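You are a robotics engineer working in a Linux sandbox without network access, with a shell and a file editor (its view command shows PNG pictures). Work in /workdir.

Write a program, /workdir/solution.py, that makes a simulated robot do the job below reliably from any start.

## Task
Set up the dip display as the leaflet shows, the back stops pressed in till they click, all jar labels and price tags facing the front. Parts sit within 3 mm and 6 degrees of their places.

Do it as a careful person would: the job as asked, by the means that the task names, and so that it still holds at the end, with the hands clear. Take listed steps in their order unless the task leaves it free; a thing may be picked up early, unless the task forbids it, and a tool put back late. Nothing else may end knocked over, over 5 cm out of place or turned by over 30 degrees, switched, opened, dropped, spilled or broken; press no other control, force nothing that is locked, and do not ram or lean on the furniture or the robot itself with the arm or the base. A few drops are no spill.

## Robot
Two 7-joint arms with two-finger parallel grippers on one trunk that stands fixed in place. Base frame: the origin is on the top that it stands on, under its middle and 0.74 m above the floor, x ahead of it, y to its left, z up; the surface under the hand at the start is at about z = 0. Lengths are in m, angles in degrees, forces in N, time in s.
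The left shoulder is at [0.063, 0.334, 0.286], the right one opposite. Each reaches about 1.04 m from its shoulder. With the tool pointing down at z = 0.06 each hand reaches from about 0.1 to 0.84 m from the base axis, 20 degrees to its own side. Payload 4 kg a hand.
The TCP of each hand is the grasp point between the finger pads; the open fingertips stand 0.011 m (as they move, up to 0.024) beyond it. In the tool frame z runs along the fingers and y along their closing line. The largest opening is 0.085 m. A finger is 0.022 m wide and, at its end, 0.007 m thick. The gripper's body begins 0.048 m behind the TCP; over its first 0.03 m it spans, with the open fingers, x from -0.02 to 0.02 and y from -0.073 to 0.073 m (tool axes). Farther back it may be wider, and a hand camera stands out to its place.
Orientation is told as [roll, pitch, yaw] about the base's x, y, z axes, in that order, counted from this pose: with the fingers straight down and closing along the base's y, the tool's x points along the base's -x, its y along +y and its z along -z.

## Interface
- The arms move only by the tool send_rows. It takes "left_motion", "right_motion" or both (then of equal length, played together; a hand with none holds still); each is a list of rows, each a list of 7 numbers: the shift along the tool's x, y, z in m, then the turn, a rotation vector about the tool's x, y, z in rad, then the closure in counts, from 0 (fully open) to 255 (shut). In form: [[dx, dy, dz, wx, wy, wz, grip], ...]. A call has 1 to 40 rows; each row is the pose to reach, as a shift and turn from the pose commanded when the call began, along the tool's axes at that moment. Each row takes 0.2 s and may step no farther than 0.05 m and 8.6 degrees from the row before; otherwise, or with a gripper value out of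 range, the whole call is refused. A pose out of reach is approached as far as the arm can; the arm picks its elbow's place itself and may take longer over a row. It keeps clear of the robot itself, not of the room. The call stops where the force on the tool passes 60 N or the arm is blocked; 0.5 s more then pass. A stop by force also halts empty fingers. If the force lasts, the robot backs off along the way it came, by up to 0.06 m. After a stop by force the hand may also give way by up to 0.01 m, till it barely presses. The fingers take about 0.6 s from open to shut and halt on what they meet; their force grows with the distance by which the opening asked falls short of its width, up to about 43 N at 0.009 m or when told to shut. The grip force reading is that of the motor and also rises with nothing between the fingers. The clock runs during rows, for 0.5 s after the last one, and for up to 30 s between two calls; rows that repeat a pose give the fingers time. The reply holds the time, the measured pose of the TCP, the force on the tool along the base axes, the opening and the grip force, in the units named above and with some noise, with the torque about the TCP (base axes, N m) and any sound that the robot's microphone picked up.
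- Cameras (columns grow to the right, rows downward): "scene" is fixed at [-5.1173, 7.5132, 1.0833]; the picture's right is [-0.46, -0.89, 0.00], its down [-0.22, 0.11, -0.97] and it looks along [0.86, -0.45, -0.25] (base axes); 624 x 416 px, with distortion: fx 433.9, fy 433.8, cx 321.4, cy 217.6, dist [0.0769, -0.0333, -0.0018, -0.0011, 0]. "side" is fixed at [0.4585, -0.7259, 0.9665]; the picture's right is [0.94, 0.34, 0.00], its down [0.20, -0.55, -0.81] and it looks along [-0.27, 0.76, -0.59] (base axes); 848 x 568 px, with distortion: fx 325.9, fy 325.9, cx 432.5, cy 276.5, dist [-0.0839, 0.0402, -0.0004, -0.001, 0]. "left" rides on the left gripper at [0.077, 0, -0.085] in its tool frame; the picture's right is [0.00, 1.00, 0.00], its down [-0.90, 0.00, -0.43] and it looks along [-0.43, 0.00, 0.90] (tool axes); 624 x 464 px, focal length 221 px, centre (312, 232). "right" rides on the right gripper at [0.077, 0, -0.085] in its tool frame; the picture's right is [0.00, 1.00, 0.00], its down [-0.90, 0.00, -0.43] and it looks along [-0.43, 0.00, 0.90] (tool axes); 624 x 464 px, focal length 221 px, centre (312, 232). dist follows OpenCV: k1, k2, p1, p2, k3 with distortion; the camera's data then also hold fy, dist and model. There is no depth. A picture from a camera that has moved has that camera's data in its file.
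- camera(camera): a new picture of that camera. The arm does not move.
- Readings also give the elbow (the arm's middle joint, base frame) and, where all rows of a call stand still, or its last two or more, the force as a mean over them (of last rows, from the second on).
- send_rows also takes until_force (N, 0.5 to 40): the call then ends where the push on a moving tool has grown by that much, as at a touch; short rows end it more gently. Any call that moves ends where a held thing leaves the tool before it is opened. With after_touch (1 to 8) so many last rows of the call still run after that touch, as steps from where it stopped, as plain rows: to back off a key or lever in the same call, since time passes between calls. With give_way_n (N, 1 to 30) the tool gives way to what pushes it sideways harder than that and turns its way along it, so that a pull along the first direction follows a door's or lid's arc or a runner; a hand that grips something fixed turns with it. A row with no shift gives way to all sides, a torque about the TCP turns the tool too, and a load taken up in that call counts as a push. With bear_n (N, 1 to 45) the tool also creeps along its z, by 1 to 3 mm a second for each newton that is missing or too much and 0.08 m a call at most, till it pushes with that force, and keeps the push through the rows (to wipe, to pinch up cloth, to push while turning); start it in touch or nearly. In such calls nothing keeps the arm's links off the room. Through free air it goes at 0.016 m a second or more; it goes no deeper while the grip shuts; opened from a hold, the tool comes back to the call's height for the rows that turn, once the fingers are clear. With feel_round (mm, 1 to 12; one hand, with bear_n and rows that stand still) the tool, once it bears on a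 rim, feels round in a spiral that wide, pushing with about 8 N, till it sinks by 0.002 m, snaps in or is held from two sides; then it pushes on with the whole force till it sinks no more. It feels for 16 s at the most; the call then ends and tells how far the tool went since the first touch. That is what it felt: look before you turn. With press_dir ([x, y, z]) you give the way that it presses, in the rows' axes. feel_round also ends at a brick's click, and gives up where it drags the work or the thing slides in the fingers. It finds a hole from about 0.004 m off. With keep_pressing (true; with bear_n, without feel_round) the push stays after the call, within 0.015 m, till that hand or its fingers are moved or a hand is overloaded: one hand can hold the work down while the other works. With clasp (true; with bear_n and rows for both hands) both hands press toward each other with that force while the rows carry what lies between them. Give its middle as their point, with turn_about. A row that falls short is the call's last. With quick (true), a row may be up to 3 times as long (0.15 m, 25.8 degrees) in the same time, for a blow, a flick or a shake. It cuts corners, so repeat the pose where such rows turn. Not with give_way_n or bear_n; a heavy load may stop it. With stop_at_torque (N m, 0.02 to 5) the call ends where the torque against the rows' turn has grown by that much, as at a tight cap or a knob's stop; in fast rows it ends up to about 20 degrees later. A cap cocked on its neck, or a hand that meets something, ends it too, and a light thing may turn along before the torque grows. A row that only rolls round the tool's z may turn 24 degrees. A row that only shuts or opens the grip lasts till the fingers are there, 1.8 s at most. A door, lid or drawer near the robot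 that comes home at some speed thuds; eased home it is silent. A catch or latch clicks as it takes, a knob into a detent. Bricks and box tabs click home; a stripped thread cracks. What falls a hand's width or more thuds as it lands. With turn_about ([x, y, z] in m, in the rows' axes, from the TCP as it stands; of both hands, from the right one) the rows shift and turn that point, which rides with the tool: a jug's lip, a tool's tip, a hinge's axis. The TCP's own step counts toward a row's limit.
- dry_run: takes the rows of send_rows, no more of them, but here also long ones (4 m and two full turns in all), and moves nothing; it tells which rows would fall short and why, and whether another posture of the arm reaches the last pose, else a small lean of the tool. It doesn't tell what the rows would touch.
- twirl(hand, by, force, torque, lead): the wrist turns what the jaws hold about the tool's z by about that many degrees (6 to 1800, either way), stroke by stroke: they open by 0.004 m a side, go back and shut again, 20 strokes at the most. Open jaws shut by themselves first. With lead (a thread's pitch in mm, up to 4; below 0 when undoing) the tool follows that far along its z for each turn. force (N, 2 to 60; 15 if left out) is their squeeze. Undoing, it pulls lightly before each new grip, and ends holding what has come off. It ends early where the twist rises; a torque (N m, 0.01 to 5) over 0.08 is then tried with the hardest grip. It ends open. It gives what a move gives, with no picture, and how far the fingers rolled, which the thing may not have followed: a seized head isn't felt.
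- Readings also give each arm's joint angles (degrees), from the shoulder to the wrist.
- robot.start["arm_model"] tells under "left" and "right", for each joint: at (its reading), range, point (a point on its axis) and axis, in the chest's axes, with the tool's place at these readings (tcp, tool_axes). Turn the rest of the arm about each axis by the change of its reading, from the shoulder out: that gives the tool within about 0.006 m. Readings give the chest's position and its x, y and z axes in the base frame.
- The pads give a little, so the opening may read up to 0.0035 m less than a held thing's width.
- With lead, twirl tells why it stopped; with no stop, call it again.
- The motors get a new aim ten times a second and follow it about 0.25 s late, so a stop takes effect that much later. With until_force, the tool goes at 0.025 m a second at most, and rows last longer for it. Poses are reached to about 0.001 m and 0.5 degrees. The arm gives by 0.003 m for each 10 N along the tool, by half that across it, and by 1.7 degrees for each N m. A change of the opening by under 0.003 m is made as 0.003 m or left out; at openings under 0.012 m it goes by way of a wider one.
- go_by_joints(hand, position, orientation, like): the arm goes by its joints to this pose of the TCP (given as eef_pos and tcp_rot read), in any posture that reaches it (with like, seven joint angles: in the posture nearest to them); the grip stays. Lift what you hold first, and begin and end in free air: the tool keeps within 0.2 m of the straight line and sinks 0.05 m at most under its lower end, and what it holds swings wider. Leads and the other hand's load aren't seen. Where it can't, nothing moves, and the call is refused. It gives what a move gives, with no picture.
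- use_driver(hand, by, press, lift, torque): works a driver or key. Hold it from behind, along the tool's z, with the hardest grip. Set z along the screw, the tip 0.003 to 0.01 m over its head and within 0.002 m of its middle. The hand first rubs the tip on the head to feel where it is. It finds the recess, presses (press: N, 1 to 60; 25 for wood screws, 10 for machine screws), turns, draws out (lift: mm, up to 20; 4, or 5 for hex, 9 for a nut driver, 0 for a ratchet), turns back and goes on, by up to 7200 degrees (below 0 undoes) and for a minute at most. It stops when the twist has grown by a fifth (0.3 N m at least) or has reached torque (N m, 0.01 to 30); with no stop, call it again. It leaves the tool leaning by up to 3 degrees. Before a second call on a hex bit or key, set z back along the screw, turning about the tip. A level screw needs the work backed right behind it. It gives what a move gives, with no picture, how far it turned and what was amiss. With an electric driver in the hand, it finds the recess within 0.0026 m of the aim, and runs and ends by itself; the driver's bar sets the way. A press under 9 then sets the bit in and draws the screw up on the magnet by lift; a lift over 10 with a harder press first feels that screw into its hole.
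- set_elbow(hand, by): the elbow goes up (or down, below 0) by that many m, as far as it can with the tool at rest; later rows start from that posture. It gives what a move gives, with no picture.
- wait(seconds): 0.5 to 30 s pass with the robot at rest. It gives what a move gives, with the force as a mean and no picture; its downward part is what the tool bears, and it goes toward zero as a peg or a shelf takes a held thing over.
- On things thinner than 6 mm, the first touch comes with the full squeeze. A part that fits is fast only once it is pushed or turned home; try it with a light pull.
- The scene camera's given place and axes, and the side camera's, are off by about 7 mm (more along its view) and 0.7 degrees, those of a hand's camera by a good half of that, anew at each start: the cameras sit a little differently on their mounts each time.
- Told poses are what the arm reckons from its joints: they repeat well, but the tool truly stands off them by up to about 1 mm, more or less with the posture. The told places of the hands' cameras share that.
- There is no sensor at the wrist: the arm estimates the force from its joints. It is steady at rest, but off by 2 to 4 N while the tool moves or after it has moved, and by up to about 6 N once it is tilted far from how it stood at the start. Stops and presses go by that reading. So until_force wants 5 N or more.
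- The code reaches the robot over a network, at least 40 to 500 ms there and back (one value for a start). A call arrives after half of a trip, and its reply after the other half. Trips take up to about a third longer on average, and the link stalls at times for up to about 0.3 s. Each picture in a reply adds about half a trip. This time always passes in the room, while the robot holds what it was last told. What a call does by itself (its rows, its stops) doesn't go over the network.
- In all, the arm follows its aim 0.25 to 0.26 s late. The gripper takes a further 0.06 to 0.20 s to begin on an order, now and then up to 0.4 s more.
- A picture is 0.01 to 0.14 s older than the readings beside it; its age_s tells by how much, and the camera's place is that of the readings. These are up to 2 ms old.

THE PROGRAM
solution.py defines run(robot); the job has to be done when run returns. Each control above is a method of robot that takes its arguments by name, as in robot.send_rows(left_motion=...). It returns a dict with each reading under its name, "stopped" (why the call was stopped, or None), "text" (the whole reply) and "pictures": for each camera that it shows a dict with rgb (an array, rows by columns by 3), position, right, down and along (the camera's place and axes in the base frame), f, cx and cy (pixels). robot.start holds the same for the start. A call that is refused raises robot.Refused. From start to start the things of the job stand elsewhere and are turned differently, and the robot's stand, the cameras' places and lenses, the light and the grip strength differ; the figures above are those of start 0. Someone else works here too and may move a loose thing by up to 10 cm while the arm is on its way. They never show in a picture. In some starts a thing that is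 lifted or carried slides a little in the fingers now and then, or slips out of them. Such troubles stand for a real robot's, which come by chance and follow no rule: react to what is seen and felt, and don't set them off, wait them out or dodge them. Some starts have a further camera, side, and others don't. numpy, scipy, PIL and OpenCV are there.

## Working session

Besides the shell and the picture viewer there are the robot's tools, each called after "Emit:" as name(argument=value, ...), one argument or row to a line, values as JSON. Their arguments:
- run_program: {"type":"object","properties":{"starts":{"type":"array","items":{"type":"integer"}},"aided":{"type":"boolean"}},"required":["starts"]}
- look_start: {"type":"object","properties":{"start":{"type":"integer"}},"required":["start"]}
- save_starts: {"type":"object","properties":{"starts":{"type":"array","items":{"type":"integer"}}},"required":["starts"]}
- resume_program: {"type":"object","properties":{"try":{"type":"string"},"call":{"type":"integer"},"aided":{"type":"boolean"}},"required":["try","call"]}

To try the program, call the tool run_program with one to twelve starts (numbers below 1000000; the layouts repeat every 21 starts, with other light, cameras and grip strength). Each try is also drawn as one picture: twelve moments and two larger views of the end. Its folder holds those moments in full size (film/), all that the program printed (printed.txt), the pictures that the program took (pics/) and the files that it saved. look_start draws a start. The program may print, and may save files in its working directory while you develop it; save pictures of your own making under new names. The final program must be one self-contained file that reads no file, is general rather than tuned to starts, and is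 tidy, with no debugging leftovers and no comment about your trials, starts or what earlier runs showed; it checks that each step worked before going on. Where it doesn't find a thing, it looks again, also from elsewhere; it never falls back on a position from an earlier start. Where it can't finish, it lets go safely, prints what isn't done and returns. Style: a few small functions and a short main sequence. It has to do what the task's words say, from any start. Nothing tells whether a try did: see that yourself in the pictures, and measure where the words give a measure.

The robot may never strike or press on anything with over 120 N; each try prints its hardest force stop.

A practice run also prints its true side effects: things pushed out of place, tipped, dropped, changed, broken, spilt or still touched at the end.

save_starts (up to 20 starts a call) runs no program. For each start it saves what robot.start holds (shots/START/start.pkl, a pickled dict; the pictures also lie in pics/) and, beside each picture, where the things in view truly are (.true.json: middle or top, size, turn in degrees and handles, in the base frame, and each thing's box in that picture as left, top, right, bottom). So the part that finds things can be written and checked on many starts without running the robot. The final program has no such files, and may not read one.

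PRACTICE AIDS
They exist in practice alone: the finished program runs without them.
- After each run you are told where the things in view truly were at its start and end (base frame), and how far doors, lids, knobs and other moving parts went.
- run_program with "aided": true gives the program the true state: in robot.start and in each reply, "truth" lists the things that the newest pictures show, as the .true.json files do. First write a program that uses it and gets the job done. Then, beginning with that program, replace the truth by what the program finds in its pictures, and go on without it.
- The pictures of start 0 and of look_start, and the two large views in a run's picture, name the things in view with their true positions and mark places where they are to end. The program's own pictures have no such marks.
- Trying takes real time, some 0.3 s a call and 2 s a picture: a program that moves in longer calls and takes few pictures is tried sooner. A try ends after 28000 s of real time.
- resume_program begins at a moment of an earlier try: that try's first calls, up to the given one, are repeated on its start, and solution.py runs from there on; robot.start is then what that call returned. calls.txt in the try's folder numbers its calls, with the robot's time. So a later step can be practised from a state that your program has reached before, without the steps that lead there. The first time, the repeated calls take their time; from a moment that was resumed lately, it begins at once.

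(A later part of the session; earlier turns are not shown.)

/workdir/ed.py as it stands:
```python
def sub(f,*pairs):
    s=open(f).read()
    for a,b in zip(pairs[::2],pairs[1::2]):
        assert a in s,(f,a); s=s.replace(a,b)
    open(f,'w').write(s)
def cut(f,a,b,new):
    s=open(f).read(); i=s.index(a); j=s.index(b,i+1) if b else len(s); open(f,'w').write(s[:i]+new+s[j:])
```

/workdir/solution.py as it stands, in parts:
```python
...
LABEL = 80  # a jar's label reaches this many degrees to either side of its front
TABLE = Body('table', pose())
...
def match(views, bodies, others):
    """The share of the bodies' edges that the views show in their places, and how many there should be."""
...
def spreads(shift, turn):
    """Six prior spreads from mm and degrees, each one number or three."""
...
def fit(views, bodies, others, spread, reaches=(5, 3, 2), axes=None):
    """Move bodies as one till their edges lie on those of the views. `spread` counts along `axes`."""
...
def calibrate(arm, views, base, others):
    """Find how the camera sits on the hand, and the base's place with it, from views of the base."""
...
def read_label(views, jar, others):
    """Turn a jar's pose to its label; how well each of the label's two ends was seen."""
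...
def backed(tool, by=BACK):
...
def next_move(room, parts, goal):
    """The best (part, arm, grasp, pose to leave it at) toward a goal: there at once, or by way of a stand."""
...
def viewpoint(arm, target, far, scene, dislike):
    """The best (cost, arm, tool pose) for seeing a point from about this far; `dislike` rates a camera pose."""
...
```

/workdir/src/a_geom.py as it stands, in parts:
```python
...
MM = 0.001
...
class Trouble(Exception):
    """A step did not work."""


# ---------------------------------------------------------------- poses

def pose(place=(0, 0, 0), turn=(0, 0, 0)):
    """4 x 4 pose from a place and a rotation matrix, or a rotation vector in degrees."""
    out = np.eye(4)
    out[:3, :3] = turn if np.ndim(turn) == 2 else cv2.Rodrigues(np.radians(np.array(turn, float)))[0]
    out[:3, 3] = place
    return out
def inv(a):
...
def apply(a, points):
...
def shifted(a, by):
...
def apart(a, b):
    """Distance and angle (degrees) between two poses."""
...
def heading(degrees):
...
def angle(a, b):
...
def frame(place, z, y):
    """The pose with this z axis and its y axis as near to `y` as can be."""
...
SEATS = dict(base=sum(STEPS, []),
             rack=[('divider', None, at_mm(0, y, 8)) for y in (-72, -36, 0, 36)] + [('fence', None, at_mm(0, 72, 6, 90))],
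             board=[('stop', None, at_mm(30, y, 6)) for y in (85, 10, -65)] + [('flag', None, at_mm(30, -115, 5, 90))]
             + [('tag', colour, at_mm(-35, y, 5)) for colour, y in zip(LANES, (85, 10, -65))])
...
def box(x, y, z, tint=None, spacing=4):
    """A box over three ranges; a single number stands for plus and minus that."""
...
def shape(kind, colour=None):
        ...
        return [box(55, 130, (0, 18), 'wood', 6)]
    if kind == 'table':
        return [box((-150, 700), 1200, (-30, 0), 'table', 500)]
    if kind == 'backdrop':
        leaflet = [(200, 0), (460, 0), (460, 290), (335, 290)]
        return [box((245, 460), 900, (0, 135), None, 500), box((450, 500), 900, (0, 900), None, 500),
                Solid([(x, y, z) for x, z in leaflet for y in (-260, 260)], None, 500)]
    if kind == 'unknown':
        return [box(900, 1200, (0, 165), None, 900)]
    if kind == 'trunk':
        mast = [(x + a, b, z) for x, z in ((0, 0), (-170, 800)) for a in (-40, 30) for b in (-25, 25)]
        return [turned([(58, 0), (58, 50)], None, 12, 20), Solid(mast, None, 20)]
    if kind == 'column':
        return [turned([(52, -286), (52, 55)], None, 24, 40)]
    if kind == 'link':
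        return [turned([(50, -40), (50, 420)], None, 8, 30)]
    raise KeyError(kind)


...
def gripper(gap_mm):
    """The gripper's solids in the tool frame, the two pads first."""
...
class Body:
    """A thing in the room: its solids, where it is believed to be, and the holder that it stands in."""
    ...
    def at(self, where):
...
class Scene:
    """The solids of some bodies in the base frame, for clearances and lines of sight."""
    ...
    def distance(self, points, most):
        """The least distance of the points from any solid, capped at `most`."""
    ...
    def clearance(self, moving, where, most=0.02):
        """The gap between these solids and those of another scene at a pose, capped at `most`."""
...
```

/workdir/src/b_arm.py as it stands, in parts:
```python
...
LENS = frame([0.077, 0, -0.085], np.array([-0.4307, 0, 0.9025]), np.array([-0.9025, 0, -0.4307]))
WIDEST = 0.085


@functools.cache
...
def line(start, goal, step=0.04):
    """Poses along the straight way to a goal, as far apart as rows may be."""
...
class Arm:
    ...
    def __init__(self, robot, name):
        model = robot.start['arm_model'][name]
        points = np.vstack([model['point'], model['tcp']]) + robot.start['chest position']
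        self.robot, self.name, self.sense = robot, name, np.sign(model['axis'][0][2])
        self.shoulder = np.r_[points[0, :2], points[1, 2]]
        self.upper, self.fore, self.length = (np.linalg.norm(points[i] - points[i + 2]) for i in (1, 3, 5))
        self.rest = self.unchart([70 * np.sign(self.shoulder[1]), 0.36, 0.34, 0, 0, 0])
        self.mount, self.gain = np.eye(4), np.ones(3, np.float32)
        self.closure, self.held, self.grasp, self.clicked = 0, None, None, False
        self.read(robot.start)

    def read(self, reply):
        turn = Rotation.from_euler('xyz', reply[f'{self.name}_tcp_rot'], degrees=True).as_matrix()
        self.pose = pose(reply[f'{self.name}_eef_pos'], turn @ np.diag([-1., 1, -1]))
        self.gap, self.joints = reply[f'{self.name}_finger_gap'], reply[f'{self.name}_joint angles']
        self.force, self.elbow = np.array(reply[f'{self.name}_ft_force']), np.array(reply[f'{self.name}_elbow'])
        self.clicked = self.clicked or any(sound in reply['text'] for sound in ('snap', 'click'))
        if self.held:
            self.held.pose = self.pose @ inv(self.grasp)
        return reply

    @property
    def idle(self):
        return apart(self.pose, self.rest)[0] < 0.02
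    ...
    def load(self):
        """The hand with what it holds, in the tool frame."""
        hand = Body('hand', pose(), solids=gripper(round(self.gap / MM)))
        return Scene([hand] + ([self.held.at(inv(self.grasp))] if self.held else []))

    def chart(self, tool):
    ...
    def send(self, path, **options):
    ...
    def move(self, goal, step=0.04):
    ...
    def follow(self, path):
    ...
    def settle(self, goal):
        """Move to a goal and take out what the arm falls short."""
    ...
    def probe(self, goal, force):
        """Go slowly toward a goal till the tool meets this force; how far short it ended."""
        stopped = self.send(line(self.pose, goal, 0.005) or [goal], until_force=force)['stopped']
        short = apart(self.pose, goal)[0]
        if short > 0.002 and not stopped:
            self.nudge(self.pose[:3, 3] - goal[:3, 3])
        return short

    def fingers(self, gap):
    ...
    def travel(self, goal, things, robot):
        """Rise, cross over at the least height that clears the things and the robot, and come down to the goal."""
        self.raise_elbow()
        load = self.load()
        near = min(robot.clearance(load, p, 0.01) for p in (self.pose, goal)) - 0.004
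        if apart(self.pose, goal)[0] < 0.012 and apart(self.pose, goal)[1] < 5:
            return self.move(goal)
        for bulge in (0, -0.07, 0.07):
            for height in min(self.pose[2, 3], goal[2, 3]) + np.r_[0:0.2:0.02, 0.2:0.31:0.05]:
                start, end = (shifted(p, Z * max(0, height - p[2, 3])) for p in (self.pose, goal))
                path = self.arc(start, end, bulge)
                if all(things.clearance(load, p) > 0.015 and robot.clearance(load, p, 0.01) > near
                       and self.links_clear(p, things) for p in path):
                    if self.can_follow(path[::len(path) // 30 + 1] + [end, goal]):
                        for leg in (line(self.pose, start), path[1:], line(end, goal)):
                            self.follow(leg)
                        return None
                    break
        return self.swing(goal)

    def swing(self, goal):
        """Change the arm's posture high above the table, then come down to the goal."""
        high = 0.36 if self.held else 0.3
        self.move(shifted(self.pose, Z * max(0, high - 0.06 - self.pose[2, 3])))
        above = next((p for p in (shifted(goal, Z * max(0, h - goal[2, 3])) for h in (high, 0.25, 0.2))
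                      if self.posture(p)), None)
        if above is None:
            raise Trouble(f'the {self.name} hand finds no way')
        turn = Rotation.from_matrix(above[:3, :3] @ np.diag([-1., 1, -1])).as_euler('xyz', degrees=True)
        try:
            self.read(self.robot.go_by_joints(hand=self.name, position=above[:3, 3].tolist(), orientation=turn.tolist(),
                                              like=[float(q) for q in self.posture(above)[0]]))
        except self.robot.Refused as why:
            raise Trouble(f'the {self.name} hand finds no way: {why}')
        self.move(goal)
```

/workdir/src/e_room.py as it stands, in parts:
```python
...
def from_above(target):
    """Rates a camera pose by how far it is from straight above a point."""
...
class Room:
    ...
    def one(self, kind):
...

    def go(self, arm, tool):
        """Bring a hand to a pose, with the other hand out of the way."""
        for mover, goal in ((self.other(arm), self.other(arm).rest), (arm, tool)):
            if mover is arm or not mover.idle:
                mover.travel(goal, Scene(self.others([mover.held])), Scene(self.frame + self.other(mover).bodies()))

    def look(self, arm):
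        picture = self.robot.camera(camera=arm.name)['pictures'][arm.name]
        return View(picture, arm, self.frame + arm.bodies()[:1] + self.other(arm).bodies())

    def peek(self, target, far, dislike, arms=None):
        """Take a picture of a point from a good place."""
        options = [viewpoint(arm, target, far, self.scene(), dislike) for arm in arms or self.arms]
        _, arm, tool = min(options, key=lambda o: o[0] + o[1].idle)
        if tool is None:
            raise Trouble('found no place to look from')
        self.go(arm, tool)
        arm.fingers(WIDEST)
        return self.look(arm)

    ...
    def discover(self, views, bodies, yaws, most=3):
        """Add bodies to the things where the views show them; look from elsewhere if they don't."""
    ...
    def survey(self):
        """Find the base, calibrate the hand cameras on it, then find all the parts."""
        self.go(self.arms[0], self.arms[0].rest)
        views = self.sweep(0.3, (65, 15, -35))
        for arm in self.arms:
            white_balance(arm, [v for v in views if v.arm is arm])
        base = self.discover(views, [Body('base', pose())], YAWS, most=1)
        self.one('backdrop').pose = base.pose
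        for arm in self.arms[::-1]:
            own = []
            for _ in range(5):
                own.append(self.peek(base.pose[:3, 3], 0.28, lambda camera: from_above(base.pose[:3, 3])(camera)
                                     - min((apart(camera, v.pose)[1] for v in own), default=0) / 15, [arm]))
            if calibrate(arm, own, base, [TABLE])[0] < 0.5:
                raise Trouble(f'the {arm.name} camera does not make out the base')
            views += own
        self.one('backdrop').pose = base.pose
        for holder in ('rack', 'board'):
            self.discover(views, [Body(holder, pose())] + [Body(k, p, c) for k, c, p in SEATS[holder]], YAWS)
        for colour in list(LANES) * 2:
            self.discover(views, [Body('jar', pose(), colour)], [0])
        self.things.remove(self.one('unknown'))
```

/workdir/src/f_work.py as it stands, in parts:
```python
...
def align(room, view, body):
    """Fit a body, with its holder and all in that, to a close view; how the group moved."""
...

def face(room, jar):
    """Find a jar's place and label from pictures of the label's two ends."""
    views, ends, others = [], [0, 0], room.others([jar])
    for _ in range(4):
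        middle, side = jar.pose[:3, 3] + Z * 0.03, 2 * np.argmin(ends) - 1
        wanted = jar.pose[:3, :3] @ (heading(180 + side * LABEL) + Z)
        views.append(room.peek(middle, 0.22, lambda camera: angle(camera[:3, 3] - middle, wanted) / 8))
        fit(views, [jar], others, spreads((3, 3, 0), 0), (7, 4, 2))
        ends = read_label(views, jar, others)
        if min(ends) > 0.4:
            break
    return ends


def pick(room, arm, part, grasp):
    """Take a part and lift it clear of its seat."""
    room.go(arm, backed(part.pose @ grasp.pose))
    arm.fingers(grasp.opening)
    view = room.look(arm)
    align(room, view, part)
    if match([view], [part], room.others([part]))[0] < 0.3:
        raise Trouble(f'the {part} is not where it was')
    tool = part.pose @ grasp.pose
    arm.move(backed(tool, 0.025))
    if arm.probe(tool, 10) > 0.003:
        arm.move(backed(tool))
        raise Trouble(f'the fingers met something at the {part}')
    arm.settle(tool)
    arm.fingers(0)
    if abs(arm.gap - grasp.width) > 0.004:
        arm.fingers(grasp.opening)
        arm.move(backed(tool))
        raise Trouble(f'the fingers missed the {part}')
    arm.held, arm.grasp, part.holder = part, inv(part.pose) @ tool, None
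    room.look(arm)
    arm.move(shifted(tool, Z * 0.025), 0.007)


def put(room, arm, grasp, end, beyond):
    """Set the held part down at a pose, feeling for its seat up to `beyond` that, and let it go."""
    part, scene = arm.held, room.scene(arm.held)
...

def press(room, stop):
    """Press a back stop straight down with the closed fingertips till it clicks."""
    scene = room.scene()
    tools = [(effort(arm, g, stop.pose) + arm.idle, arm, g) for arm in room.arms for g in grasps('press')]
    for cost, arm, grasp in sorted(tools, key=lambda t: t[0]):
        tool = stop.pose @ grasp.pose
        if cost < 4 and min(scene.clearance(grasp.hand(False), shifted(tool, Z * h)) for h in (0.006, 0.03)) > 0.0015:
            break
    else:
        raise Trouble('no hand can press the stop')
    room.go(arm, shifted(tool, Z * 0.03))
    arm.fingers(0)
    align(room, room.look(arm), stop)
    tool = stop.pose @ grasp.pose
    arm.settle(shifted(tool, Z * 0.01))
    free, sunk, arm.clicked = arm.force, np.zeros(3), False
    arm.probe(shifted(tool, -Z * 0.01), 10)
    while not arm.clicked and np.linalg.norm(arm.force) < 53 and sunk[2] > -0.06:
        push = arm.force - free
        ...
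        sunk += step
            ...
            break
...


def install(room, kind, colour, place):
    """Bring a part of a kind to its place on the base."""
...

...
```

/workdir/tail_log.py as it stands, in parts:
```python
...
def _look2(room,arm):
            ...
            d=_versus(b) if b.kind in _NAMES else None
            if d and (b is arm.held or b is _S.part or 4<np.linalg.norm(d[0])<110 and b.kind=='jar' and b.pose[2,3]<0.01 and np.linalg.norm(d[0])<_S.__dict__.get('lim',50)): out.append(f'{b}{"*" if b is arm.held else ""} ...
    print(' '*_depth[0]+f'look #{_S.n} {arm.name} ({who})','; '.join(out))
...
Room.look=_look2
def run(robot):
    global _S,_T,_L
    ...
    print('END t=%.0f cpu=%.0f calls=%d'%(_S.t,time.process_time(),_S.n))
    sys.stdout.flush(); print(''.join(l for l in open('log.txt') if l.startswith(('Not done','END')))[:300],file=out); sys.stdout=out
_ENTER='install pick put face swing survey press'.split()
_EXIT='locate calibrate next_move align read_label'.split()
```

```bash
cd /workdir; grep -n -B3 -A12 -i "leav\|left the\|slip" runs/012_start2[138]/texts.txt | grep -i "leav\|slip" | head; for r in 21 23 28; do grep -E "put\)|!!|> pick" runs/012_start$r/log.txt | cut -c1-130 | tail -4; grep -i "hardest\|force" runs/012_start$r/printed.txt | head -3; done; grep -m1 -A22 "until_force" runs/012_start26/texts.txt | cut -c1-250; grep -m1 -B1 -A3 "stopped in row" runs/012_start26/texts.txt | cut -c1-300
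```

```text
 > pick #65 t=110 left divider@[277.5 415.6   8. ]/6 grasp(w4 [ 3.  0. 46.] lean10)
 !! put: Trouble the left hand did not get through: out of reach
!! install: Trouble the left hand did not get through: out of reach
 > pick #140 t=220 left divider@[327.9 377.    7.8]/-10 grasp(w4 [ 3.  0. 46.] lean10)
  look #158 left (put) divider* true-est [ 0.1 -0.7 -8. ] yaw 0.2 tilt 1; red jar true-est [-4.4  3.3 -0. ] yaw 58.5 tilt 0; green
 !! put: Trouble the divider does not go in
!! install: Trouble the divider does not go in
 > pick #67 t=134 left divider@[185.2  84.8   8. ]/0 grasp(w4 [ 3.  0. 46.] lean10)
 !! put: Trouble the left hand did not get through: out of reach
!! install: Trouble the left hand did not get through: out of reach
--- 75 send_rows [('left_motion', 5), ('until_force', 10)]
t: 137.7
left_eef_pos: [0.2585, 0.4802, 0.0535]
left_tcp_rot: [0.1, -20.0, -170.2]
left_ft_force: [-1.5, 1.1, 2.7]
left_torque: [-0.19, -0.43, 0.21]
left_finger_gap: 0.0164
left_grip_force: 0.1
left_joint angles: [-21.6, 33.5, 10.4, 125.5, 2.2, 40.1, 19.5]
left_elbow: [0.2749, 0.4211, 0.6359]
right_eef_pos: [0.183, -0.6687, 0.3402]
right_tcp_rot: [0.1, -0.1, 109.7]
right_ft_force: [0.5, -0.1, -0.8]
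right_torque: [-0.12, 0.18, -0.06]
right_finger_gap: 0.0853
right_grip_force: 0.0
right_joint angles: [-17.7, 10.1, 62.9, 94.4, -8.9, 81.2, 11.4]
right_elbow: [0.1331, -0.363, 0.699]
left joints allow a turn about the tool's z of: [240.0, -280.0]
chest position: [-0.0, -0.0, 0.2857]
chest axes: [[1.0, 0.0, 0.0], [0.0, 1.0, 0.0], [0.0, 0.0, 1.0]]
--- 76 send_rows [('left_motion', 1)]
t: 138.5
chest axes: [[1.0, 0.0, 0.0], [0.0, 1.0, 0.0], [0.0, 0.0, 1.0]]
stopped in row 7 (left hand): the force on the tool changed by as much as was asked; the commanded pose now lies on the row's line, as far along as the tool got
--- 89 send_rows [('left_motion', 2)]
t: 150.7
left_eef_pos: [0.2453, 0.352, 0.053]
```

```bash
cd /workdir; python - <<'E'
from ed import *
sub('src/a_geom.py','''    """A step did not work."""
''','''    """A step did not work."""


class Lost(Trouble):
    """A part is not where it was believed to be."""

    def __init__(self, part, how):
        super().__init__(f'the {part} {how}')
        self.part = part
''',
"""        return [box(900, 1200, (0, 165), None, 900)]
""","""        return [box(900, 1200, (0, 165), None, 900)]
    if kind == 'jar height':
        return [box(900, 1200, (0, 74), None, 900)]
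""")
sub('src/b_arm.py',"""WIDEST = 0.085
""","""WIDEST = 0.085
SLIDE = dict(divider=0.03, fence=0.017, stop=0.028, jar=0.013, tag=0.012, flag=0.035)  # till a part leaves the pads
""",
"""        self.closure, self.held, self.grasp, self.clicked = 0, None, None, False
""","""        self.closure, self.clicked = 0, False
        self.held = self.grasp = self.width = None
""",
"""            self.held.pose = self.pose @ inv(self.grasp)
""","""            self.held.pose = self.pose @ inv(self.grasp)
            if self.gap < 0.4 * self.width:
                part, self.held = self.held, None
                raise Lost(part, 'has slipped out of the fingers')
""",
'''        """The hand with what it holds, in the tool frame."""
        hand = Body('hand', pose(), solids=gripper(round(self.gap / MM)))
        return Scene([hand] + ([self.held.at(inv(self.grasp))] if self.held else []))
''','''        """The hand with what it holds, as gripped and as far down as that may slide, in the tool frame."""
        bodies = [Body('hand', pose(), solids=gripper(round(self.gap / MM)))]
        if self.held:
            bodies += [self.held.at(inv(self.pose) @ shifted(self.held.pose, -Z * by)) for by in (0, SLIDE[self.held.kind])]
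        return Scene(bodies)
''',
"""                        for leg in (line(self.pose, start), path[1:], line(end, goal)):
                            self.follow(leg)
                        return None
""","""                        self.move(start)
                        self.follow(path[1:])
                        return self.descend(goal)
""",
"""            raise Trouble(f'the {self.name} hand finds no way: {why}')
        self.move(goal)
""","""            raise Trouble(f'the {self.name} hand finds no way: {why}')
        self.descend(goal)

    def descend(self, goal):
        \"\"\"Come down to a goal; slowly with a part in hand, which may hang lower than it did.\"\"\"
        if not self.held:
            self.move(goal)
        elif self.pose[2, 3] > goal[2, 3] + 0.002:
            self.probe(goal, 12)
""",
"""        stopped = self.send(line(self.pose, goal, 0.005) or [goal], until_force=force)['stopped']
""","""        step = max(0.005, apart(self.pose, goal)[0] / 39)
        stopped = self.send(line(self.pose, goal, step) or [goal], until_force=force)['stopped']
""")
cut('src/e_room.py','    def go(self','    def look(self','''    def obstacles(self, arm):
        """What a hand keeps clear of on its way. Loose jars may stand anywhere on the table."""
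        other = self.other(arm)
        return self.others([arm.held]) + [Body('jar height', pose())] + (other.bodies() if other.held else [])

    def go(self, arm, tool):
        """Bring a hand to a pose, with the other hand out of the way unless that holds something."""
        other = self.other(arm)
        for mover, goal in [(other, other.rest)] * (not other.idle and not other.held) + [(arm, tool)]:
            mover.travel(goal, Scene(self.obstacles(mover)), Scene(self.frame + self.other(mover).bodies()))

''')
sub('src/e_room.py',"viewpoint(arm, target, far, self.scene(), dislike) for arm in arms or self.arms]","viewpoint(arm, target, far, Scene(self.obstacles(arm) + self.frame), dislike)\n                   for arm in arms or self.arms]")
cut('src/e_room.py',"        for arm in self.arms[::-1]:\n            own = []","        self.one('backdrop').pose = base.pose\n        for holder",'''        for arm in self.arms[::-1]:
            own = []
            for _ in range(4):
                own.append(self.peek(base.pose[:3, 3], 0.28, lambda camera: from_above(base.pose[:3, 3])(camera)
                                     - min((apart(camera, v.pose)[1] for v in own), default=0) / 15, [arm]))
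            views += own
        if calibrate(self.arms, views, base, [TABLE]) < 0.5:
            raise Trouble('the cameras do not make out the base')
''')
open('src/e_room.py','a').write('''
    def review(self, view):
        """Check that the jars on the table near a view still stand where they did."""
        for jar in self.things:
            if jar.kind == 'jar' and not jar.holder and apart(view.pose, jar.pose)[0] < 0.33:
                trial = jar.at(jar.pose)
                share, count = fit([view], [trial], self.others([jar]), spreads((3, 3, 0), 0), (7, 4, 2))
                if count > 25 and (share < 0.3 or apart(trial.pose, jar.pose)[0] > 0.005):
                    raise Lost(jar, 'has been moved')

    def refind(self, part):
        """Look for a part round the place where it was last, then everywhere."""
        self.things.remove(part)
        spot = part.pose[:3, 3] * [1, 1, 0]
        self.discover([self.peek(spot, 0.32, from_above(spot))], [part.at(pose())], [0])
''')
cut('src/f_work.py','def face(','def press(','''def face(room, jar):
    """Find a jar's place and label from pictures of the label's two ends."""
    views, ends, others = [], [0, 0], room.others([jar])
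    for _ in range(5):
        middle, side = jar.pose[:3, 3] + Z * 0.03, 2 * np.argmin(ends) - 1
        wanted = jar.pose[:3, :3] @ (heading(180 + side * LABEL) + Z)
        views.append(room.peek(middle, 0.22, lambda camera: angle(camera[:3, 3] - middle, wanted) / 8
                               + 6 * any(apart(camera, v.pose)[0] < 0.05 for v in views)))
        room.review(views[-1])
        fit(views, [jar], others, spreads((3, 3, 0), 0), (7, 4, 2))
        ends = read_label(views, jar, others)
        if min(ends) > 0.4:
            break
    return ends


def confirm(room, view, part):
    """Raise Lost where a view that should show a part does not."""
    share, count = match([view], [part], room.others([part]))
    if count > 25 and share < 0.3:
        raise Lost(part, 'is not where it should be')
    return share, count


def pick(room, arm, part, grasp):
    """Take a part and lift it clear of its seat."""
    room.go(arm, backed(part.pose @ grasp.pose))
    arm.fingers(grasp.opening)
    view = room.look(arm)
    room.review(view)
    align(room, view, part)
    confirm(room, view, part)
    tool = part.pose @ grasp.pose
    arm.move(backed(tool, 0.025))
    if arm.probe(tool, 10) > 0.003:
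        arm.move(backed(tool))
        raise Trouble(f'the fingers met something at the {part}')
    arm.settle(tool)
    arm.fingers(0)
    if abs(arm.gap - grasp.width) > 0.004:
        arm.fingers(grasp.opening)
        arm.move(backed(tool))
        raise Trouble(f'the fingers missed the {part}')
    arm.held, arm.grasp, arm.width, part.holder = part, inv(part.pose) @ tool, arm.gap, None
    arm.move(shifted(tool, Z * 0.025), 0.007)


def gauge(room, arm):
    """See with the other hand's camera how the held part hangs in the fingers."""
    part, across = arm.held, arm.pose[:3, 1]
    middle = apply(part.pose, part.solids[0].corners.mean(0))
    view = room.peek(middle, 0.22, lambda camera: min(angle(camera[:3, 3] - middle, side * across + 0.4 * Z)
                                                      for side in (-1, 1)) / 8, [room.other(arm)])
    raise Lost(part, 'gauged')


def lower(arm, end, rise, beyond, tries):
    """Lower the held part to a pose, trying it at some offsets (mm); whether it went down."""
    tool = end @ arm.grasp
    for offset in tries:
        aim = shifted(tool, end[:3, :3] @ np.r_[offset, 0] * MM)
        arm.settle(shifted(aim, Z * rise))
        arm.probe(shifted(aim, -Z * beyond), 15)
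        rise = arm.pose[2, 3] - tool[2, 3] + 0.004
        if rise < 0.008:
            return True
        arm.move(shifted(arm.pose, Z * 0.004))
    return False


def put(room, arm, grasp, end, beyond):
    """Set the held part down at a pose, feeling for its seat up to `beyond` that, and let it go."""
    part, scene = arm.held, room.scene(arm.held)
    holder = next((b for b in room.things if b.kind in SEATS and Scene([b]).distance(end[None, :3, 3], 0.01) < MM), None)
    rise = SLIDE[part.kind] + next((h for h in np.arange(0.015, 0.09, 0.005)
                                    if scene.clearance(Scene([part.at(pose())]), shifted(end, Z * h)) > 0.006), 0.09)
    room.go(arm, shifted(end @ arm.grasp, Z * rise))
    rise = max(rise, arm.pose[2, 3] - (end @ arm.grasp)[2, 3])
    if holder:
        end = align(room, room.look(arm), holder) @ end
    arm.clicked = False
    for tries in ([(0, 0)], [(0, 0), (0, 2), (0, -2), (2, 0), (-2, 0)], [(0, 0), (2, 2), (-2, -2), (2, -2), (-2, 2)]):
        if lower(arm, end, rise, beyond, tries):
            break
        arm.move(shifted(end @ arm.grasp, Z * rise))
        gauge(room, arm)
    else:
        raise Trouble(f'the {part} does not go in')
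    arm.held, part.pose, part.holder = None, end, holder
    arm.fingers(grasp.opening)
    arm.move(backed(arm.pose), 0.015)
    confirm(room, room.look(arm), part)


''')
cut('src/f_work.py','def install(','def run(','''def bring(room, kind, colour, place):
    """Move a part to its place on the base, or to a stand on the way; whether it is in its place."""
    goal = room.one('base').pose @ place
    parts = [b for b in room.things if (b.kind, b.colour) == (kind, colour) and not b.seated]
    if kind == 'jar':
        parts = [min(parts, key=lambda b: apart(b.pose, goal)[0])]
        face(room, parts[0])
    cost, *move = next_move(room, parts, goal)
    if cost == np.inf:
        raise Trouble(f'no hand can bring the {parts[0]} to its place')
    part, arm, grasp, end = move
    pick(room, arm, part, grasp)
    put(room, arm, grasp, end, 0 if MM < apart(end, goal)[0] < 0.02 else 0.012)
    part.seated = apart(end, goal)[0] < 0.02
    if part.seated and kind == 'stop' and not arm.clicked:
        press(room, part)
    if part.seated and kind == 'tag':
        part.pose = room.one('base').pose @ place
    return part.seated


def install(room, kind, colour, place):
    for _ in range(5):
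        try:
            if bring(room, kind, colour, place):
                return
        except Lost as why:
            print(why)
            if 'moved' not in str(why):
                if 'gauged' not in str(why):
                    spot = why.part.pose[:3, 3] * [1, 1, 0]
                    room.peek(spot, 0.32, from_above(spot))
                raise
            room.refind(why.part)
    raise Trouble(f'the {kind} is not in its place')


''')
sub('tail_log.py',"_ENTER='install pick put face swing survey press'.split()","_ENTER='install pick put face swing survey press gauge refind'.split()","_EXIT='locate calibrate next_move align read_label'.split()","_EXIT='locate calibrate next_move align read_label confirm'.split()",
" or 4<np.linalg.norm(d[0])<110 and b.kind=='jar' and b.pose[2,3]<0.01 and np.linalg.norm(d[0])<_S.__dict__.get('lim',50)"," or 3<np.linalg.norm(d[0])<50 and b.kind=='jar'",
"if l.startswith(('Not done','END'))","if l.startswith(('Not done','END','the '))")
E
python mk.py tail_log.py; python -c "import ast;ast.parse(open('solution.py').read())"; python -m pyflakes solution.py 2>/dev/null | head
```

```text
(no output)
```

Emit:
run_program(
  starts=[21,23,26,28],
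  aided=true,
)

```text
start 21: the program ran to its end; ended at 279 s after 177 calls; force stops 0; side effects: dips divider2 is still touched; picture: runs/013_start21/film.png
truly, at the start (base frame, m): lane divider middle [0.273, 0.416, 0.034], turned -84.0 degrees; lane divider middle [0.277, 0.38, 0.034], turned -84.0 degrees; lane divider middle [0.281, 0.344, 0.034], turned -84.0 degrees; lane divider middle [0.285, 0.309, 0.034], turned -84.0 degrees; front fence middle [0.269, 0.452, 0.023], turned 6.0 degrees; red price tag middle [0.149, -0.103, 0.026], turned -82.0 degrees; red bean curd jar middle [0.335, -0.195, 0.037], turned -130.0 degrees; red bean curd jar middle [0.423, -0.296, 0.037], turned -21.0 degrees; yellow price tag middle [0.159, -0.177, 0.026], turned -82.0 degrees; yellow sesame dip jar middle [0.334, -0.302, 0.037], turned -65.0 degrees; yellow sesame dip jar middle [0.433, -0.038, 0.037], turned -123.0 degrees; green price tag middle [0.17, -0.251, 0.026], turned -82.0 degrees; green chive dip jar middle [0.337, -0.103, 0.037], turned -31.0 degrees; green chive dip jar middle [0.431, -0.199, 0.037], turned -116.0 degrees; offer flag middle [0.241, -0.293, 0.083], turned 8.0 degrees; back stop middle [0.214, -0.094, 0.037], turned -82.0 degrees
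truly, at the end (base frame, m): lane divider middle [0.29, 0.202, 0.034], turned -90.0 degrees; lane divider middle [0.29, 0.066, 0.034], turned -90.0 degrees; lane divider middle [0.288, -0.002, 0.078], turned -90.0 degrees; lane divider middle [0.29, 0.134, 0.034], turned -90.0 degrees; front fence middle [0.269, 0.452, 0.023], turned 6.0 degrees; red price tag middle [0.149, -0.103, 0.026], turned -82.0 degrees; red bean curd jar middle [0.335, -0.195, 0.037], turned -130.0 degrees; red bean curd jar middle [0.423, -0.296, 0.037], turned -21.0 degrees; yellow price tag middle [0.159, -0.177, 0.026], turned -82.0 degrees; yellow sesame dip jar middle [0.334, -0.302, 0.037], turned -65.0 degrees; yellow sesame dip jar middle [0.433, -0.038, 0.037], turned -123.0 degrees; green price tag middle [0.17, -0.251, 0.026], turned -82.0 degrees; green chive dip jar middle [0.337, -0.103, 0.037], turned -31.0 degrees; green chive dip jar middle [0.431, -0.199, 0.037], turned -116.0 degrees; offer flag middle [0.241, -0.293, 0.083], turned 8.0 degrees; back stop middle [0.214, -0.094, 0.037], turned -82.0 degrees
the divider gauged
Not done: the divider gauged
END t=278 cpu=23 calls=177

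start 23: the program ran to its end; ended at 370 s after 243 calls; force stops 0; side effects: dips stop1 is still touched; picture: runs/013_start23/film.png
truly, at the start (base frame, m): lane divider middle [0.347, 0.484, 0.034], turned -100.0 degrees; lane divider middle [0.341, 0.448, 0.034], turned -100.0 degrees; lane divider middle [0.335, 0.413, 0.034], turned -100.0 degrees; lane divider middle [0.328, 0.377, 0.034], turned -100.0 degrees; front fence middle [0.353, 0.519, 0.023], turned -10.0 degrees; red price tag middle [0.178, -0.034, 0.026], turned -111.0 degrees; red bean curd jar middle [0.335, -0.095, 0.037], turned -130.0 degrees; red bean curd jar middle [0.432, -0.223, 0.037], turned -30.0 degrees; yellow price tag middle [0.151, -0.104, 0.026], turned -111.0 degrees; yellow sesame dip jar middle [0.339, -0.218, 0.037], turned -75.0 degrees; yellow sesame dip jar middle [0.43, 0.008, 0.037], turned -107.0 degrees; green price tag middle [0.124, -0.173, 0.026], turned -111.0 degrees; green chive dip jar middle [0.335, -0.01, 0.037], turned -35.0 degrees; green chive dip jar middle [0.485, -0.085, 0.037], turned -147.0 degrees; offer flag middle [0.166, -0.245, 0.083], turned -21.0 degrees; back stop middle [0.239, -0.057, 0.037], turned -111.0 degrees
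truly, at the end (base frame, m): lane divider middle [0.29, 0.234, 0.034], turned -90.0 degrees; lane divider middle [0.29, 0.302, 0.034], turned -90.0 degrees; lane divider middle [0.29, 0.166, 0.034], turned -90.0 degrees; lane divider middle [0.29, 0.098, 0.034], turned -90.0 degrees; front fence middle [0.353, 0.519, 0.023], turned -10.0 degrees; red price tag middle [0.178, -0.034, 0.026], turned -111.0 degrees; red bean curd jar middle [0.335, -0.095, 0.037], turned -130.0 degrees; red bean curd jar middle [0.432, -0.223, 0.037], turned -30.0 degrees; yellow price tag middle [0.151, -0.104, 0.026], turned -111.0 degrees; yellow sesame dip jar middle [0.339, -0.218, 0.037], turned -75.0 degrees; yellow sesame dip jar middle [0.43, 0.008, 0.037], turned -107.0 degrees; green price tag middle [0.124, -0.173, 0.026], turned -111.0 degrees; green chive dip jar middle [0.335, -0.01, 0.037], turned -35.0 degrees; green chive dip jar middle [0.485, -0.085, 0.037], turned -147.0 degrees; offer flag middle [0.166, -0.245, 0.083], turned -21.0 degrees; back stop middle [0.337, 0.268, 0.039], turned -90.0 degrees
the stop gauged
Not done: the stop gauged
END t=370 cpu=25 calls=243

start 26: the program ran to its end; ended at 781 s after 586 calls; force stops 0; side effects: dips tag0 is still touched; picture: runs/013_start26/film.png
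truly, at the start (base frame, m): lane divider middle [0.241, 0.549, 0.034], turned -80.0 degrees; lane divider middle [0.248, 0.514, 0.034], turned -80.0 degrees; lane divider middle [0.254, 0.478, 0.034], turned -80.0 degrees; lane divider middle [0.26, 0.443, 0.034], turned -80.0 degrees; front fence middle [0.235, 0.585, 0.023], turned 10.0 degrees; red bean curd jar middle [0.285, -0.045, 0.037], turned -130.0 degrees; red bean curd jar middle [0.388, -0.138, 0.037], turned -55.0 degrees; yellow sesame dip jar middle [0.293, -0.142, 0.037], turned -62.0 degrees; yellow sesame dip jar middle [0.387, 0.115, 0.037], turned -131.0 degrees; green chive dip jar middle [0.288, 0.048, 0.037], turned -16.0 degrees; green chive dip jar middle [0.417, -0.029, 0.037], turned -99.0 degrees; offer flag middle [0.156, -0.163, 0.083], turned -10.0 degrees; back stop middle [0.19, 0.035, 0.037], turned -100.0 degrees; back stop middle [0.178, -0.039, 0.037], turned -100.0 degrees; back stop middle [0.165, -0.112, 0.037], turned -100.0 degrees; fence holder middle [0.248, 0.514, 0.01], turned -80.0 degrees
truly, at the end (base frame, m): lane divider middle [0.24, 0.284, 0.034], turned -90.0 degrees; lane divider middle [0.24, 0.352, 0.034], turned -90.0 degrees; lane divider middle [0.24, 0.216, 0.034], turned -90.0 degrees; lane divider middle [0.24, 0.148, 0.034], turned -90.0 degrees; front fence middle [0.153, 0.249, 0.023], turned -90.0 degrees; red price tag middle [0.126, 0.046, 0.264], turned -100.0 degrees; red bean curd jar middle [0.242, 0.318, 0.057], turned -90.0 degrees; red bean curd jar middle [0.185, 0.318, 0.057], turned -92.0 degrees; yellow price tag middle [0.114, -0.027, 0.026], turned -100.0 degrees; yellow sesame dip jar middle [0.186, 0.25, 0.057], turned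 -92.0 degrees; yellow sesame dip jar middle [0.242, 0.25, 0.057], turned -90.0 degrees; green price tag middle [0.101, -0.101, 0.026], turned -100.0 degrees; green chive dip jar middle [0.242, 0.183, 0.057], turned 137.0 degrees; green chive dip jar middle [0.184, 0.182, 0.057], turned -92.0 degrees; offer flag middle [0.156, -0.163, 0.083], turned -10.0 degrees; back stop middle [0.287, 0.318, 0.039], turned -90.0 degrees
Not done: the right hand finds no way: it found no way there; nothing moved
END t=781 cpu=49 calls=585

start 28: the program ran to its end; ended at 262 s after 134 calls; force stops 0; side effects: dips divider2 is still touched; picture: runs/013_start28/film.png
truly, at the start (base frame, m): lane divider middle [0.186, 0.193, 0.034], turned -90.0 degrees; lane divider middle [0.186, 0.157, 0.034], turned -90.0 degrees; lane divider middle [0.186, 0.121, 0.034], turned -90.0 degrees; lane divider middle [0.186, 0.085, 0.034], turned -90.0 degrees; front fence middle [0.186, 0.229, 0.023], turned 0.0 degrees; red price tag middle [0.185, -0.346, 0.026], turned -94.0 degrees; red bean curd jar middle [0.335, -0.395, 0.037], turned -130.0 degrees; red bean curd jar middle [0.501, -0.439, 0.037], turned -10.0 degrees; yellow sesame dip jar middle [0.345, -0.492, 0.037], turned -63.0 degrees; yellow sesame dip jar middle [0.445, -0.303, 0.037], turned -115.0 degrees; green chive dip jar middle [0.338, -0.3, 0.037], turned -25.0 degrees; green chive dip jar middle [0.42, -0.395, 0.037], turned -130.0 degrees; offer flag middle [0.236, -0.551, 0.083], turned -4.0 degrees; back stop middle [0.25, -0.351, 0.037], turned -94.0 degrees; back stop middle [0.244, -0.425, 0.037], turned -94.0 degrees; back stop middle [0.239, -0.5, 0.037], turned -94.0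 degrees
truly, at the end (base frame, m): lane divider middle [0.186, 0.193, 0.034], turned -90.0 degrees; lane divider middle [0.186, 0.157, 0.034], turned -90.0 degrees; lane divider middle [0.29, -0.133, 0.077], turned 90.0 degrees; lane divider middle [0.29, -0.202, 0.034], turned 90.0 degrees; front fence middle [0.186, 0.229, 0.023], turned 0.0 degrees; red price tag middle [0.185, -0.346, 0.026], turned -94.0 degrees; red bean curd jar middle [0.335, -0.395, 0.037], turned -130.0 degrees; red bean curd jar middle [0.501, -0.439, 0.037], turned -10.0 degrees; yellow price tag middle [0.18, -0.421, 0.026], turned -94.0 degrees; yellow sesame dip jar middle [0.345, -0.492, 0.037], turned -63.0 degrees; yellow sesame dip jar middle [0.445, -0.303, 0.037], turned -115.0 degrees; green chive dip jar middle [0.338, -0.3, 0.037], turned -25.0 degrees; green chive dip jar middle [0.42, -0.395, 0.037], turned -130.0 degrees; back stop middle [0.25, -0.351, 0.037], turned -94.0 degrees; back stop middle [0.244, -0.425, 0.037], turned -94.0 degrees; tag holder middle [0.214, -0.433, 0.009], turned -94.0 degrees
the divider gauged
Not done: the divider gauged
END t=261 cpu=22 calls=134
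```

```bash
cd /workdir; awk '/install.*jar/{p=1} p' runs/013_start26/log.txt | grep -v "set_elbow\|align" | cut -c1-200 | sed 's/\[table.*\] ->/->/' | head -120
```

```text
> install #289 t=381 jar red [ 1.5 68.  20. ]/0.0
 > face #289 t=381 red jar@[284.9 -44.5  -0. ]/0
  look #296 left (peek) red jar true-est [ 0.1 -0.5  0. ] yaw -40.3 tilt 0
  = read_label [] red jar@[285.3 -44.   -0. ]/0 -> [0.0121 0] (0.0s)
  look #301 left (peek) red jar true-est [-0.3 -1.   0. ] yaw 4.7 tilt 0
  = read_label [] red jar@[285.3 -44.9  -0. ]/-45 -> [0.0614 0.199] (0.0s)
  look #306 left (peek) red jar true-est [-0.3 -0.1  0. ] yaw -0.3 tilt 0
  = read_label [] red jar@[285.4 -44.7  -0. ]/-40 -> [0.675 0.206] (0.0s)
  look #311 left (peek) red jar true-est [-0.4 -0.3  0. ] yaw -0.3 tilt 0
  = read_label [] red jar@[285.3 -44.9  -0. ]/-40 -> [0.675 0.182] (0.0s)
  look #316 left (peek) red jar true-est [-0.3 -0.1  0. ] yaw -0.3 tilt 0
  = read_label [] red jar@[285.4 -44.9  -0. ]/-40 -> [0.676 0.581] (0.0s)
 = face  -> [0.676 0.581] (2.7s)
 = next_move [red jar@[285.4 -44.9  -0. ]/-40] [242.  317.6  21.1]/-0.1 -> [1.59 red jar@[285.4 -44.9  -0. ]/-40 left grasp(w46 [ 5. -0. 82.] lean20) [242.  317.6  21.1]/-0.1] (0.5s)
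 > pick #316 t=424 left red jar@[285.4 -44.9  -0. ]/-40 grasp(w46 [ 5. -0. 82.] lean20)
  look #321 left (pick) red jar true-est [-0.4 -0.1  0. ] yaw -0.3 tilt 0
  = confirm red jar@[285.1 -44.4  -1.3]/-40 -> [0.905 74] (0.0s)
      #323 t=434 send_rows left 10 [289.1 -48.3  79.9] F [-0.6, 0.0, 3.0] gap 0.0561  
 > put #328 t=439 left grasp(w46 [ 5. -0. 82.] lean20) [242.  317.6  21.1]/-0.1 0.012
      #332 t=445 send_rows left 12 [248.1 317.4 175. ] F [-3.0, 0.4, -1.0] gap 0.0456  
  look #333 left (put) red jar* true-est [ 0.2 -0.3  0.6] yaw -0.1 tilt 0
      #337 t=452 send_rows left 15 [247.1 318.  100.8] F [-2.1, 0.2, 0.3] gap 0.0456 stopped in row 18 (left hand): touch 
  look #340 left (put) red jar true-est [-0.5 -0.2 -0.1] yaw 0.0 tilt 0
  = confirm red jar@[242.4 318.1  20.1]/-0 -> [0.836 61] (0.0s)
> install #340 t=454 jar yellow [ 1.5  0.  20. ]/0.0
 > face #340 t=454 yellow jar@[386.6 115.   -0. ]/-0
  look #345 left (peek) yellow jar true-est [0.4 0.  0. ] yaw -40.6 tilt 0
  = read_label [] yellow jar@[386.9 115.1  -0. ]/-0 -> [-0 0] (0.0s)
  look #350 left (peek) yellow jar true-est [ 0.1 -0.1  0. ] yaw 8.4 tilt 0
  = read_label [] yellow jar@[386.9 115.6  -0. ]/-49 -> [0.331 0] (0.0s)
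  look #355 left (peek) yellow jar true-est [ 0.1 -0.6  0. ] yaw 3.4 tilt 0
  = read_label [] yellow jar@[387.1 115.5   0. ]/-44 -> [0.333 0.692] (0.0s)
  look #360 left (peek) yellow jar true-est [-0.1 -0.5 -0. ] yaw 0.4 tilt 0
  = read_label [] yellow jar@[386.8 115.4   0. ]/-41 -> [0.551 0.676] (0.0s)
 = face  -> [0.551 0.676] (1.8s)
 = next_move [yellow jar@[386.8 115.4   0. ]/-41] [242.4 250.1  20.2]/-0.0 -> [1.25 yellow jar@[386.8 115.4   0. ]/-41 left grasp(w46 [ 2. -1. 82.] lean10) [242.4 250.1  20.2]/-0.0] (0.4s)
 > pick #360 t=483 left yellow jar@[386.8 115.4   0. ]/-41 grasp(w46 [ 2. -1. 82.] lean10)
  look #366 left (pick) yellow jar true-est [ 0.2 -0.4 -0. ] yaw 0.4 tilt 0
  = confirm yellow jar@[387.  115.1  -1.1]/-41 -> [0.9 50] (0.0s)
      #368 t=494 send_rows left 10 [388.3 113.1  81.5] F [-1.1, -0.3, 1.9] gap 0.0564  
 > put #373 t=500 left grasp(w46 [ 2. -1. 82.] lean10) [242.4 250.1  20.2]/-0.0 0.012
      #377 t=504 send_rows left 12 [245.1 248.3 175. ] F [-1.5, 0.0, -0.3] gap 0.0456  
  look #378 left (put) yellow jar* true-est [-0.7  0.3  1.3] yaw -0.6 tilt 0
      #382 t=511 send_rows left 15 [244.  249.2 101.3] F [-2.6, 0.7, 0.0] gap 0.0456 stopped in row 17 (left hand): touch 
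  look #385 left (put) yellow jar true-est [-0.2 -0.1 -0.7] yaw 0.1 tilt 0
  = confirm yellow jar@[242.3 250.   20.7]/-0 -> [0.3 50] (0.0s)
> install #385 t=513 jar green [  1.5 -68.   20. ]/0.0
 > face #385 t=513 green jar@[287.6  49.1  -0. ]/-1
  look #390 left (peek) green jar true-est [ 0.4 -1.1  0. ] yaw 75.2 tilt 0
  = read_label [] green jar@[288.4  49.4  -0. ]/-1 -> [0 -0] (0.0s)
  look #394 left (peek) green jar true-est [-0.4 -1.4  0. ] yaw -170.8 tilt 0
  = read_label [] green jar@[289.  49.  -0.]/-115 -> [-0 -0.265] (0.0s)
  look #403 right (peek) green jar true-est [-1. -1.  0.] yaw -133.8 tilt 0
  = read_label [] green jar@[288.3  49.4  -0. ]/-152 -> [-0 -0.0731] (0.0s)
  look #407 right (peek) green jar true-est [-0.3 -1.4  0. ] yaw -130.8 tilt 0
  = read_label [] green jar@[287.8  49.6  -0. ]/-155 -> [-0 -0.0692] (0.0s)
  look #411 right (peek) green jar true-est [ 0.2 -1.6  0. ] yaw -130.8 tilt 0
  = read_label [] green jar@[287.8  49.5  -0. ]/-155 -> [-0 -0.141] (0.0s)
 = face  -> [-0 -0.141] (2.3s)
 = next_move [green jar@[287.8  49.5  -0. ]/-154] [242.2 182.   20.8]/-0.1 -> [6.74e-05 green jar@[287.8  49.5  -0. ]/-154 right grasp(w46 [ 0.  0. 83.] lean0) [242.2 182.   20.8]/-0.1] (0.5s)
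 > pick #411 t=553 right green jar@[287.8  49.5  -0. ]/-154 grasp(w46 [ 0.  0. 83.] lean0)
  look #418 right (pick) green jar true-est [ 0.2 -1.5  0. ] yaw -131.8 tilt 0
  = confirm green jar@[288.   47.8  -2.3]/-154 -> [0.958 71] (0.0s)
      #420 t=568 send_rows right 10 [287.9  50.7  80.4] F [-0.3, 0.5, 0.1] gap 0.0561  
 > put #425 t=573 right grasp(w46 [ 0.  0. 83.] lean0) [242.2 182.   20.8]/-0.1 0.012
      #431 t=584 send_rows right 12 [242.2 182.2 176. ] F [0.0, 0.3, -2.1] gap 0.0456  
  look #432 right (put) green jar* true-est [ 0.6 -0.2  1.5] yaw -132.2 tilt 1
      #436 t=591 send_rows right 15 [241.7 182.5 101.4] F [1.2, 0.8, -1.7] gap 0.0456 stopped in row 17 (right hand): touch 
  look #439 right (put) green jar true-est [1.1 1.3 1.3] yaw -132.9 tilt 0
  = confirm green jar@[240.9 181.8  18.7]/-0 -> [0.392 74] (0.0s)
> install #439 t=593 jar red [-55.5  68.   20. ]/0.0
 > face #439 t=593 red jar@[ 387.6 -137.6   -0. ]/4
  look #444 right (peek) red jar true-est [ 0.4 -0.4  0. ] yaw 31.1 tilt 0
  = read_label [] red jar@[ 387.1 -136.7   -0. ]/4 -> [0.497 0] (0.0s)
  look #448 right (peek) red jar true-est [ 0.9 -1.3  0. ] yaw 0.1 tilt 0
  = read_label [] red jar@[ 387.8 -137.5   -0. ]/35 -> [0.513 0.308] (0.0s)
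  look #452 right (peek) red jar true-est [ 0.2 -0.5  0. ] yaw -1.9 tilt 0
  = read_label [] red jar@[ 388.1 -137.5   -0. ]/37 -> [0.52 0.357] (0.0s)
  look #456 right (peek) red jar true-est [-0.1 -0.5  0. ] yaw -1.9 tilt 0
  = read_label [] red jar@[ 388.2 -137.7   -0. ]/37 -> [0.524 0.511] (0.0s)
 = face  -> [0.524 0.511] (1.7s)
 = next_move [red jar@[ 388.2 -137.7   -0. ]/37] [184.  317.8  18.9]/-0.1 -> [0.626 red jar@[ 388.2 -137.7   -0. ]/37 right grasp(w46 [ 0.  0. 83.] lean0) [184.  317.8  18.9]/-0.1] (0.5s)
 > pick #456 t=610 right red jar@[ 388.2 -137.7   -0. ]/37 grasp(w46 [ 0.  0. 83.] lean0)
  look #461 right (pick) red jar true-est [-0.2 -0.3  0. ] yaw -1.9 tilt 0
  = confirm red jar@[ 387.7 -137.6   -2.3]/37 -> [0.932 74] (0.0s)
      #463 t=619 send_rows right 10 [ 386.6 -137.1   80.1] F [1.2, 0.1, -0.3] gap 0.0564  
 > put #468 t=625 right grasp(w46 [ 0.  0. 83.] lean0) [184.  317.8  18.9]/-0.1 0.012
      #472 t=632 send_rows right 12 [184.2 318.5 170. ] F [0.6, -0.4, -2.3] gap 0.0456  
  look #473 right (put) red jar* true-est [ 2.1 -0.7  3.5] yaw -2.0 tilt 1
      #477 t=639 send_rows right 15 [184.  319.8  99.3] F [0.6, -1.5, 10.6] gap 0.0456  
  look #481 right (put) red jar true-est [ 1.2 -1.   1.4] yaw -1.9 tilt 0
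  = confirm red jar@[183.6 319.   18.6]/-0 -> [0.908 65] (0.0s)
> install #481 t=642 jar yellow [-55.5   0.   20. ]/0.0
 > face #481 t=642 yellow jar@[ 292.6 -141.8   -0. ]/-3
  look #487 right (peek) yellow jar true-est [ 0.4 -0.2  0. ] yaw 31.1 tilt 0
  = read_label [] yellow jar@[ 291.8 -141.1   -0. ]/-3 -> [0.326 0] (0.0s)
  look #492 right (peek) yellow jar true-est [ 1.2 -0.9  0. ] yaw 2.1 tilt 0
  = read_label [] yellow jar@[ 292.3 -141.8   -0. ]/26 -> [0.211 0.704] (0.0s)
  look #497 right (peek) yellow jar true-est [ 0.7 -0.2  0. ] yaw -0.9 tilt 0
  = read_label [] yellow jar@[ 291.8 -141.1   -0. ]/29 -> [0.658 0.707] (0.0s)
 = face  -> [0.658 0.707] (1.2s)
 = next_move [yellow jar@[ 291.8 -141.1   -0. ]/30] [183.5 251.   18.6]/-0.1 -> [0.384 yellow jar@[ 291.8 -141.1   -0. ]/30 right grasp(w46 [ 2. -2. 82.] lean10) [183.5 251.   18.6]/-0.1] (0.4s)
 > pick #497 t=668 right yellow jar@[ 291.8 -141.1   -0. ]/30 grasp(w46 [ 2. -2. 82.] lean10)
  look #502 right (pick) yellow jar true-est [ 1.2 -0.9  0. ] yaw -1.9 tilt 0
  = confirm yellow jar@[ 293.4 -141.7   -2.7]/30 -> [0.96 50] (0.0s)
      #504 t=679 send_rows right 10 [ 293.4 -141.6   79.2] F [0.8, -0.7, 0.2] gap 0.0564  
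 > put #509 t=684 right grasp(w46 [ 2. -2. 82.] lean10) [183.5 251.   18.6]/-0.1 0.012
      #513 t=691 send_rows right 12 [185.7 248.8 168.7] F [0.0, -0.3, -2.8] gap 0.0456  
  look #514 right (put) yellow jar* true-est [ 0.6 -0.9  3.6] yaw -1.9 tilt 2
      #518 t=698 send_rows right 15 [186.2 249.7  99.1] F [0.7, -0.8, -0.4] gap 0.0456 stopped in row 16 (right hand): touch 
  look #521 right (put) yellow jar true-est [ 2.3 -0.9  1.3] yaw -1.9 tilt 0
  = confirm yellow jar@[183.6 250.8  18.7]/-0 -> [0.615 39] (0.0s)
> install #521 t=701 jar green [-55.5 -68.   20. ]/0.0
 > face #521 t=701 green jar@[416.8 -28.7   0. ]/1
  look #527 right (peek) green jar true-est [ 0.2 -0.3 -0. ] yaw -10.0 tilt 0
  = read_label [] green jar@[415.8 -27.2  -0. ]/1 -> [0.347 0] (0.0s)
  look #533 right (peek) green jar true-est [ 1.2 -1.8  0. ] yaw 2.0 tilt 0
  = read_label [] green jar@[416.  -27.7  -0. ]/-11 -> [0.352 0.103] (0.0s)
  look #537 right (peek) green jar true-est [ 1.  -1.3  0. ] yaw -2.0 tilt 0
  = read_label [] green jar@[416.7 -28.8  -0. ]/-7 -> [0.395 -0.0618] (0.0s)
```

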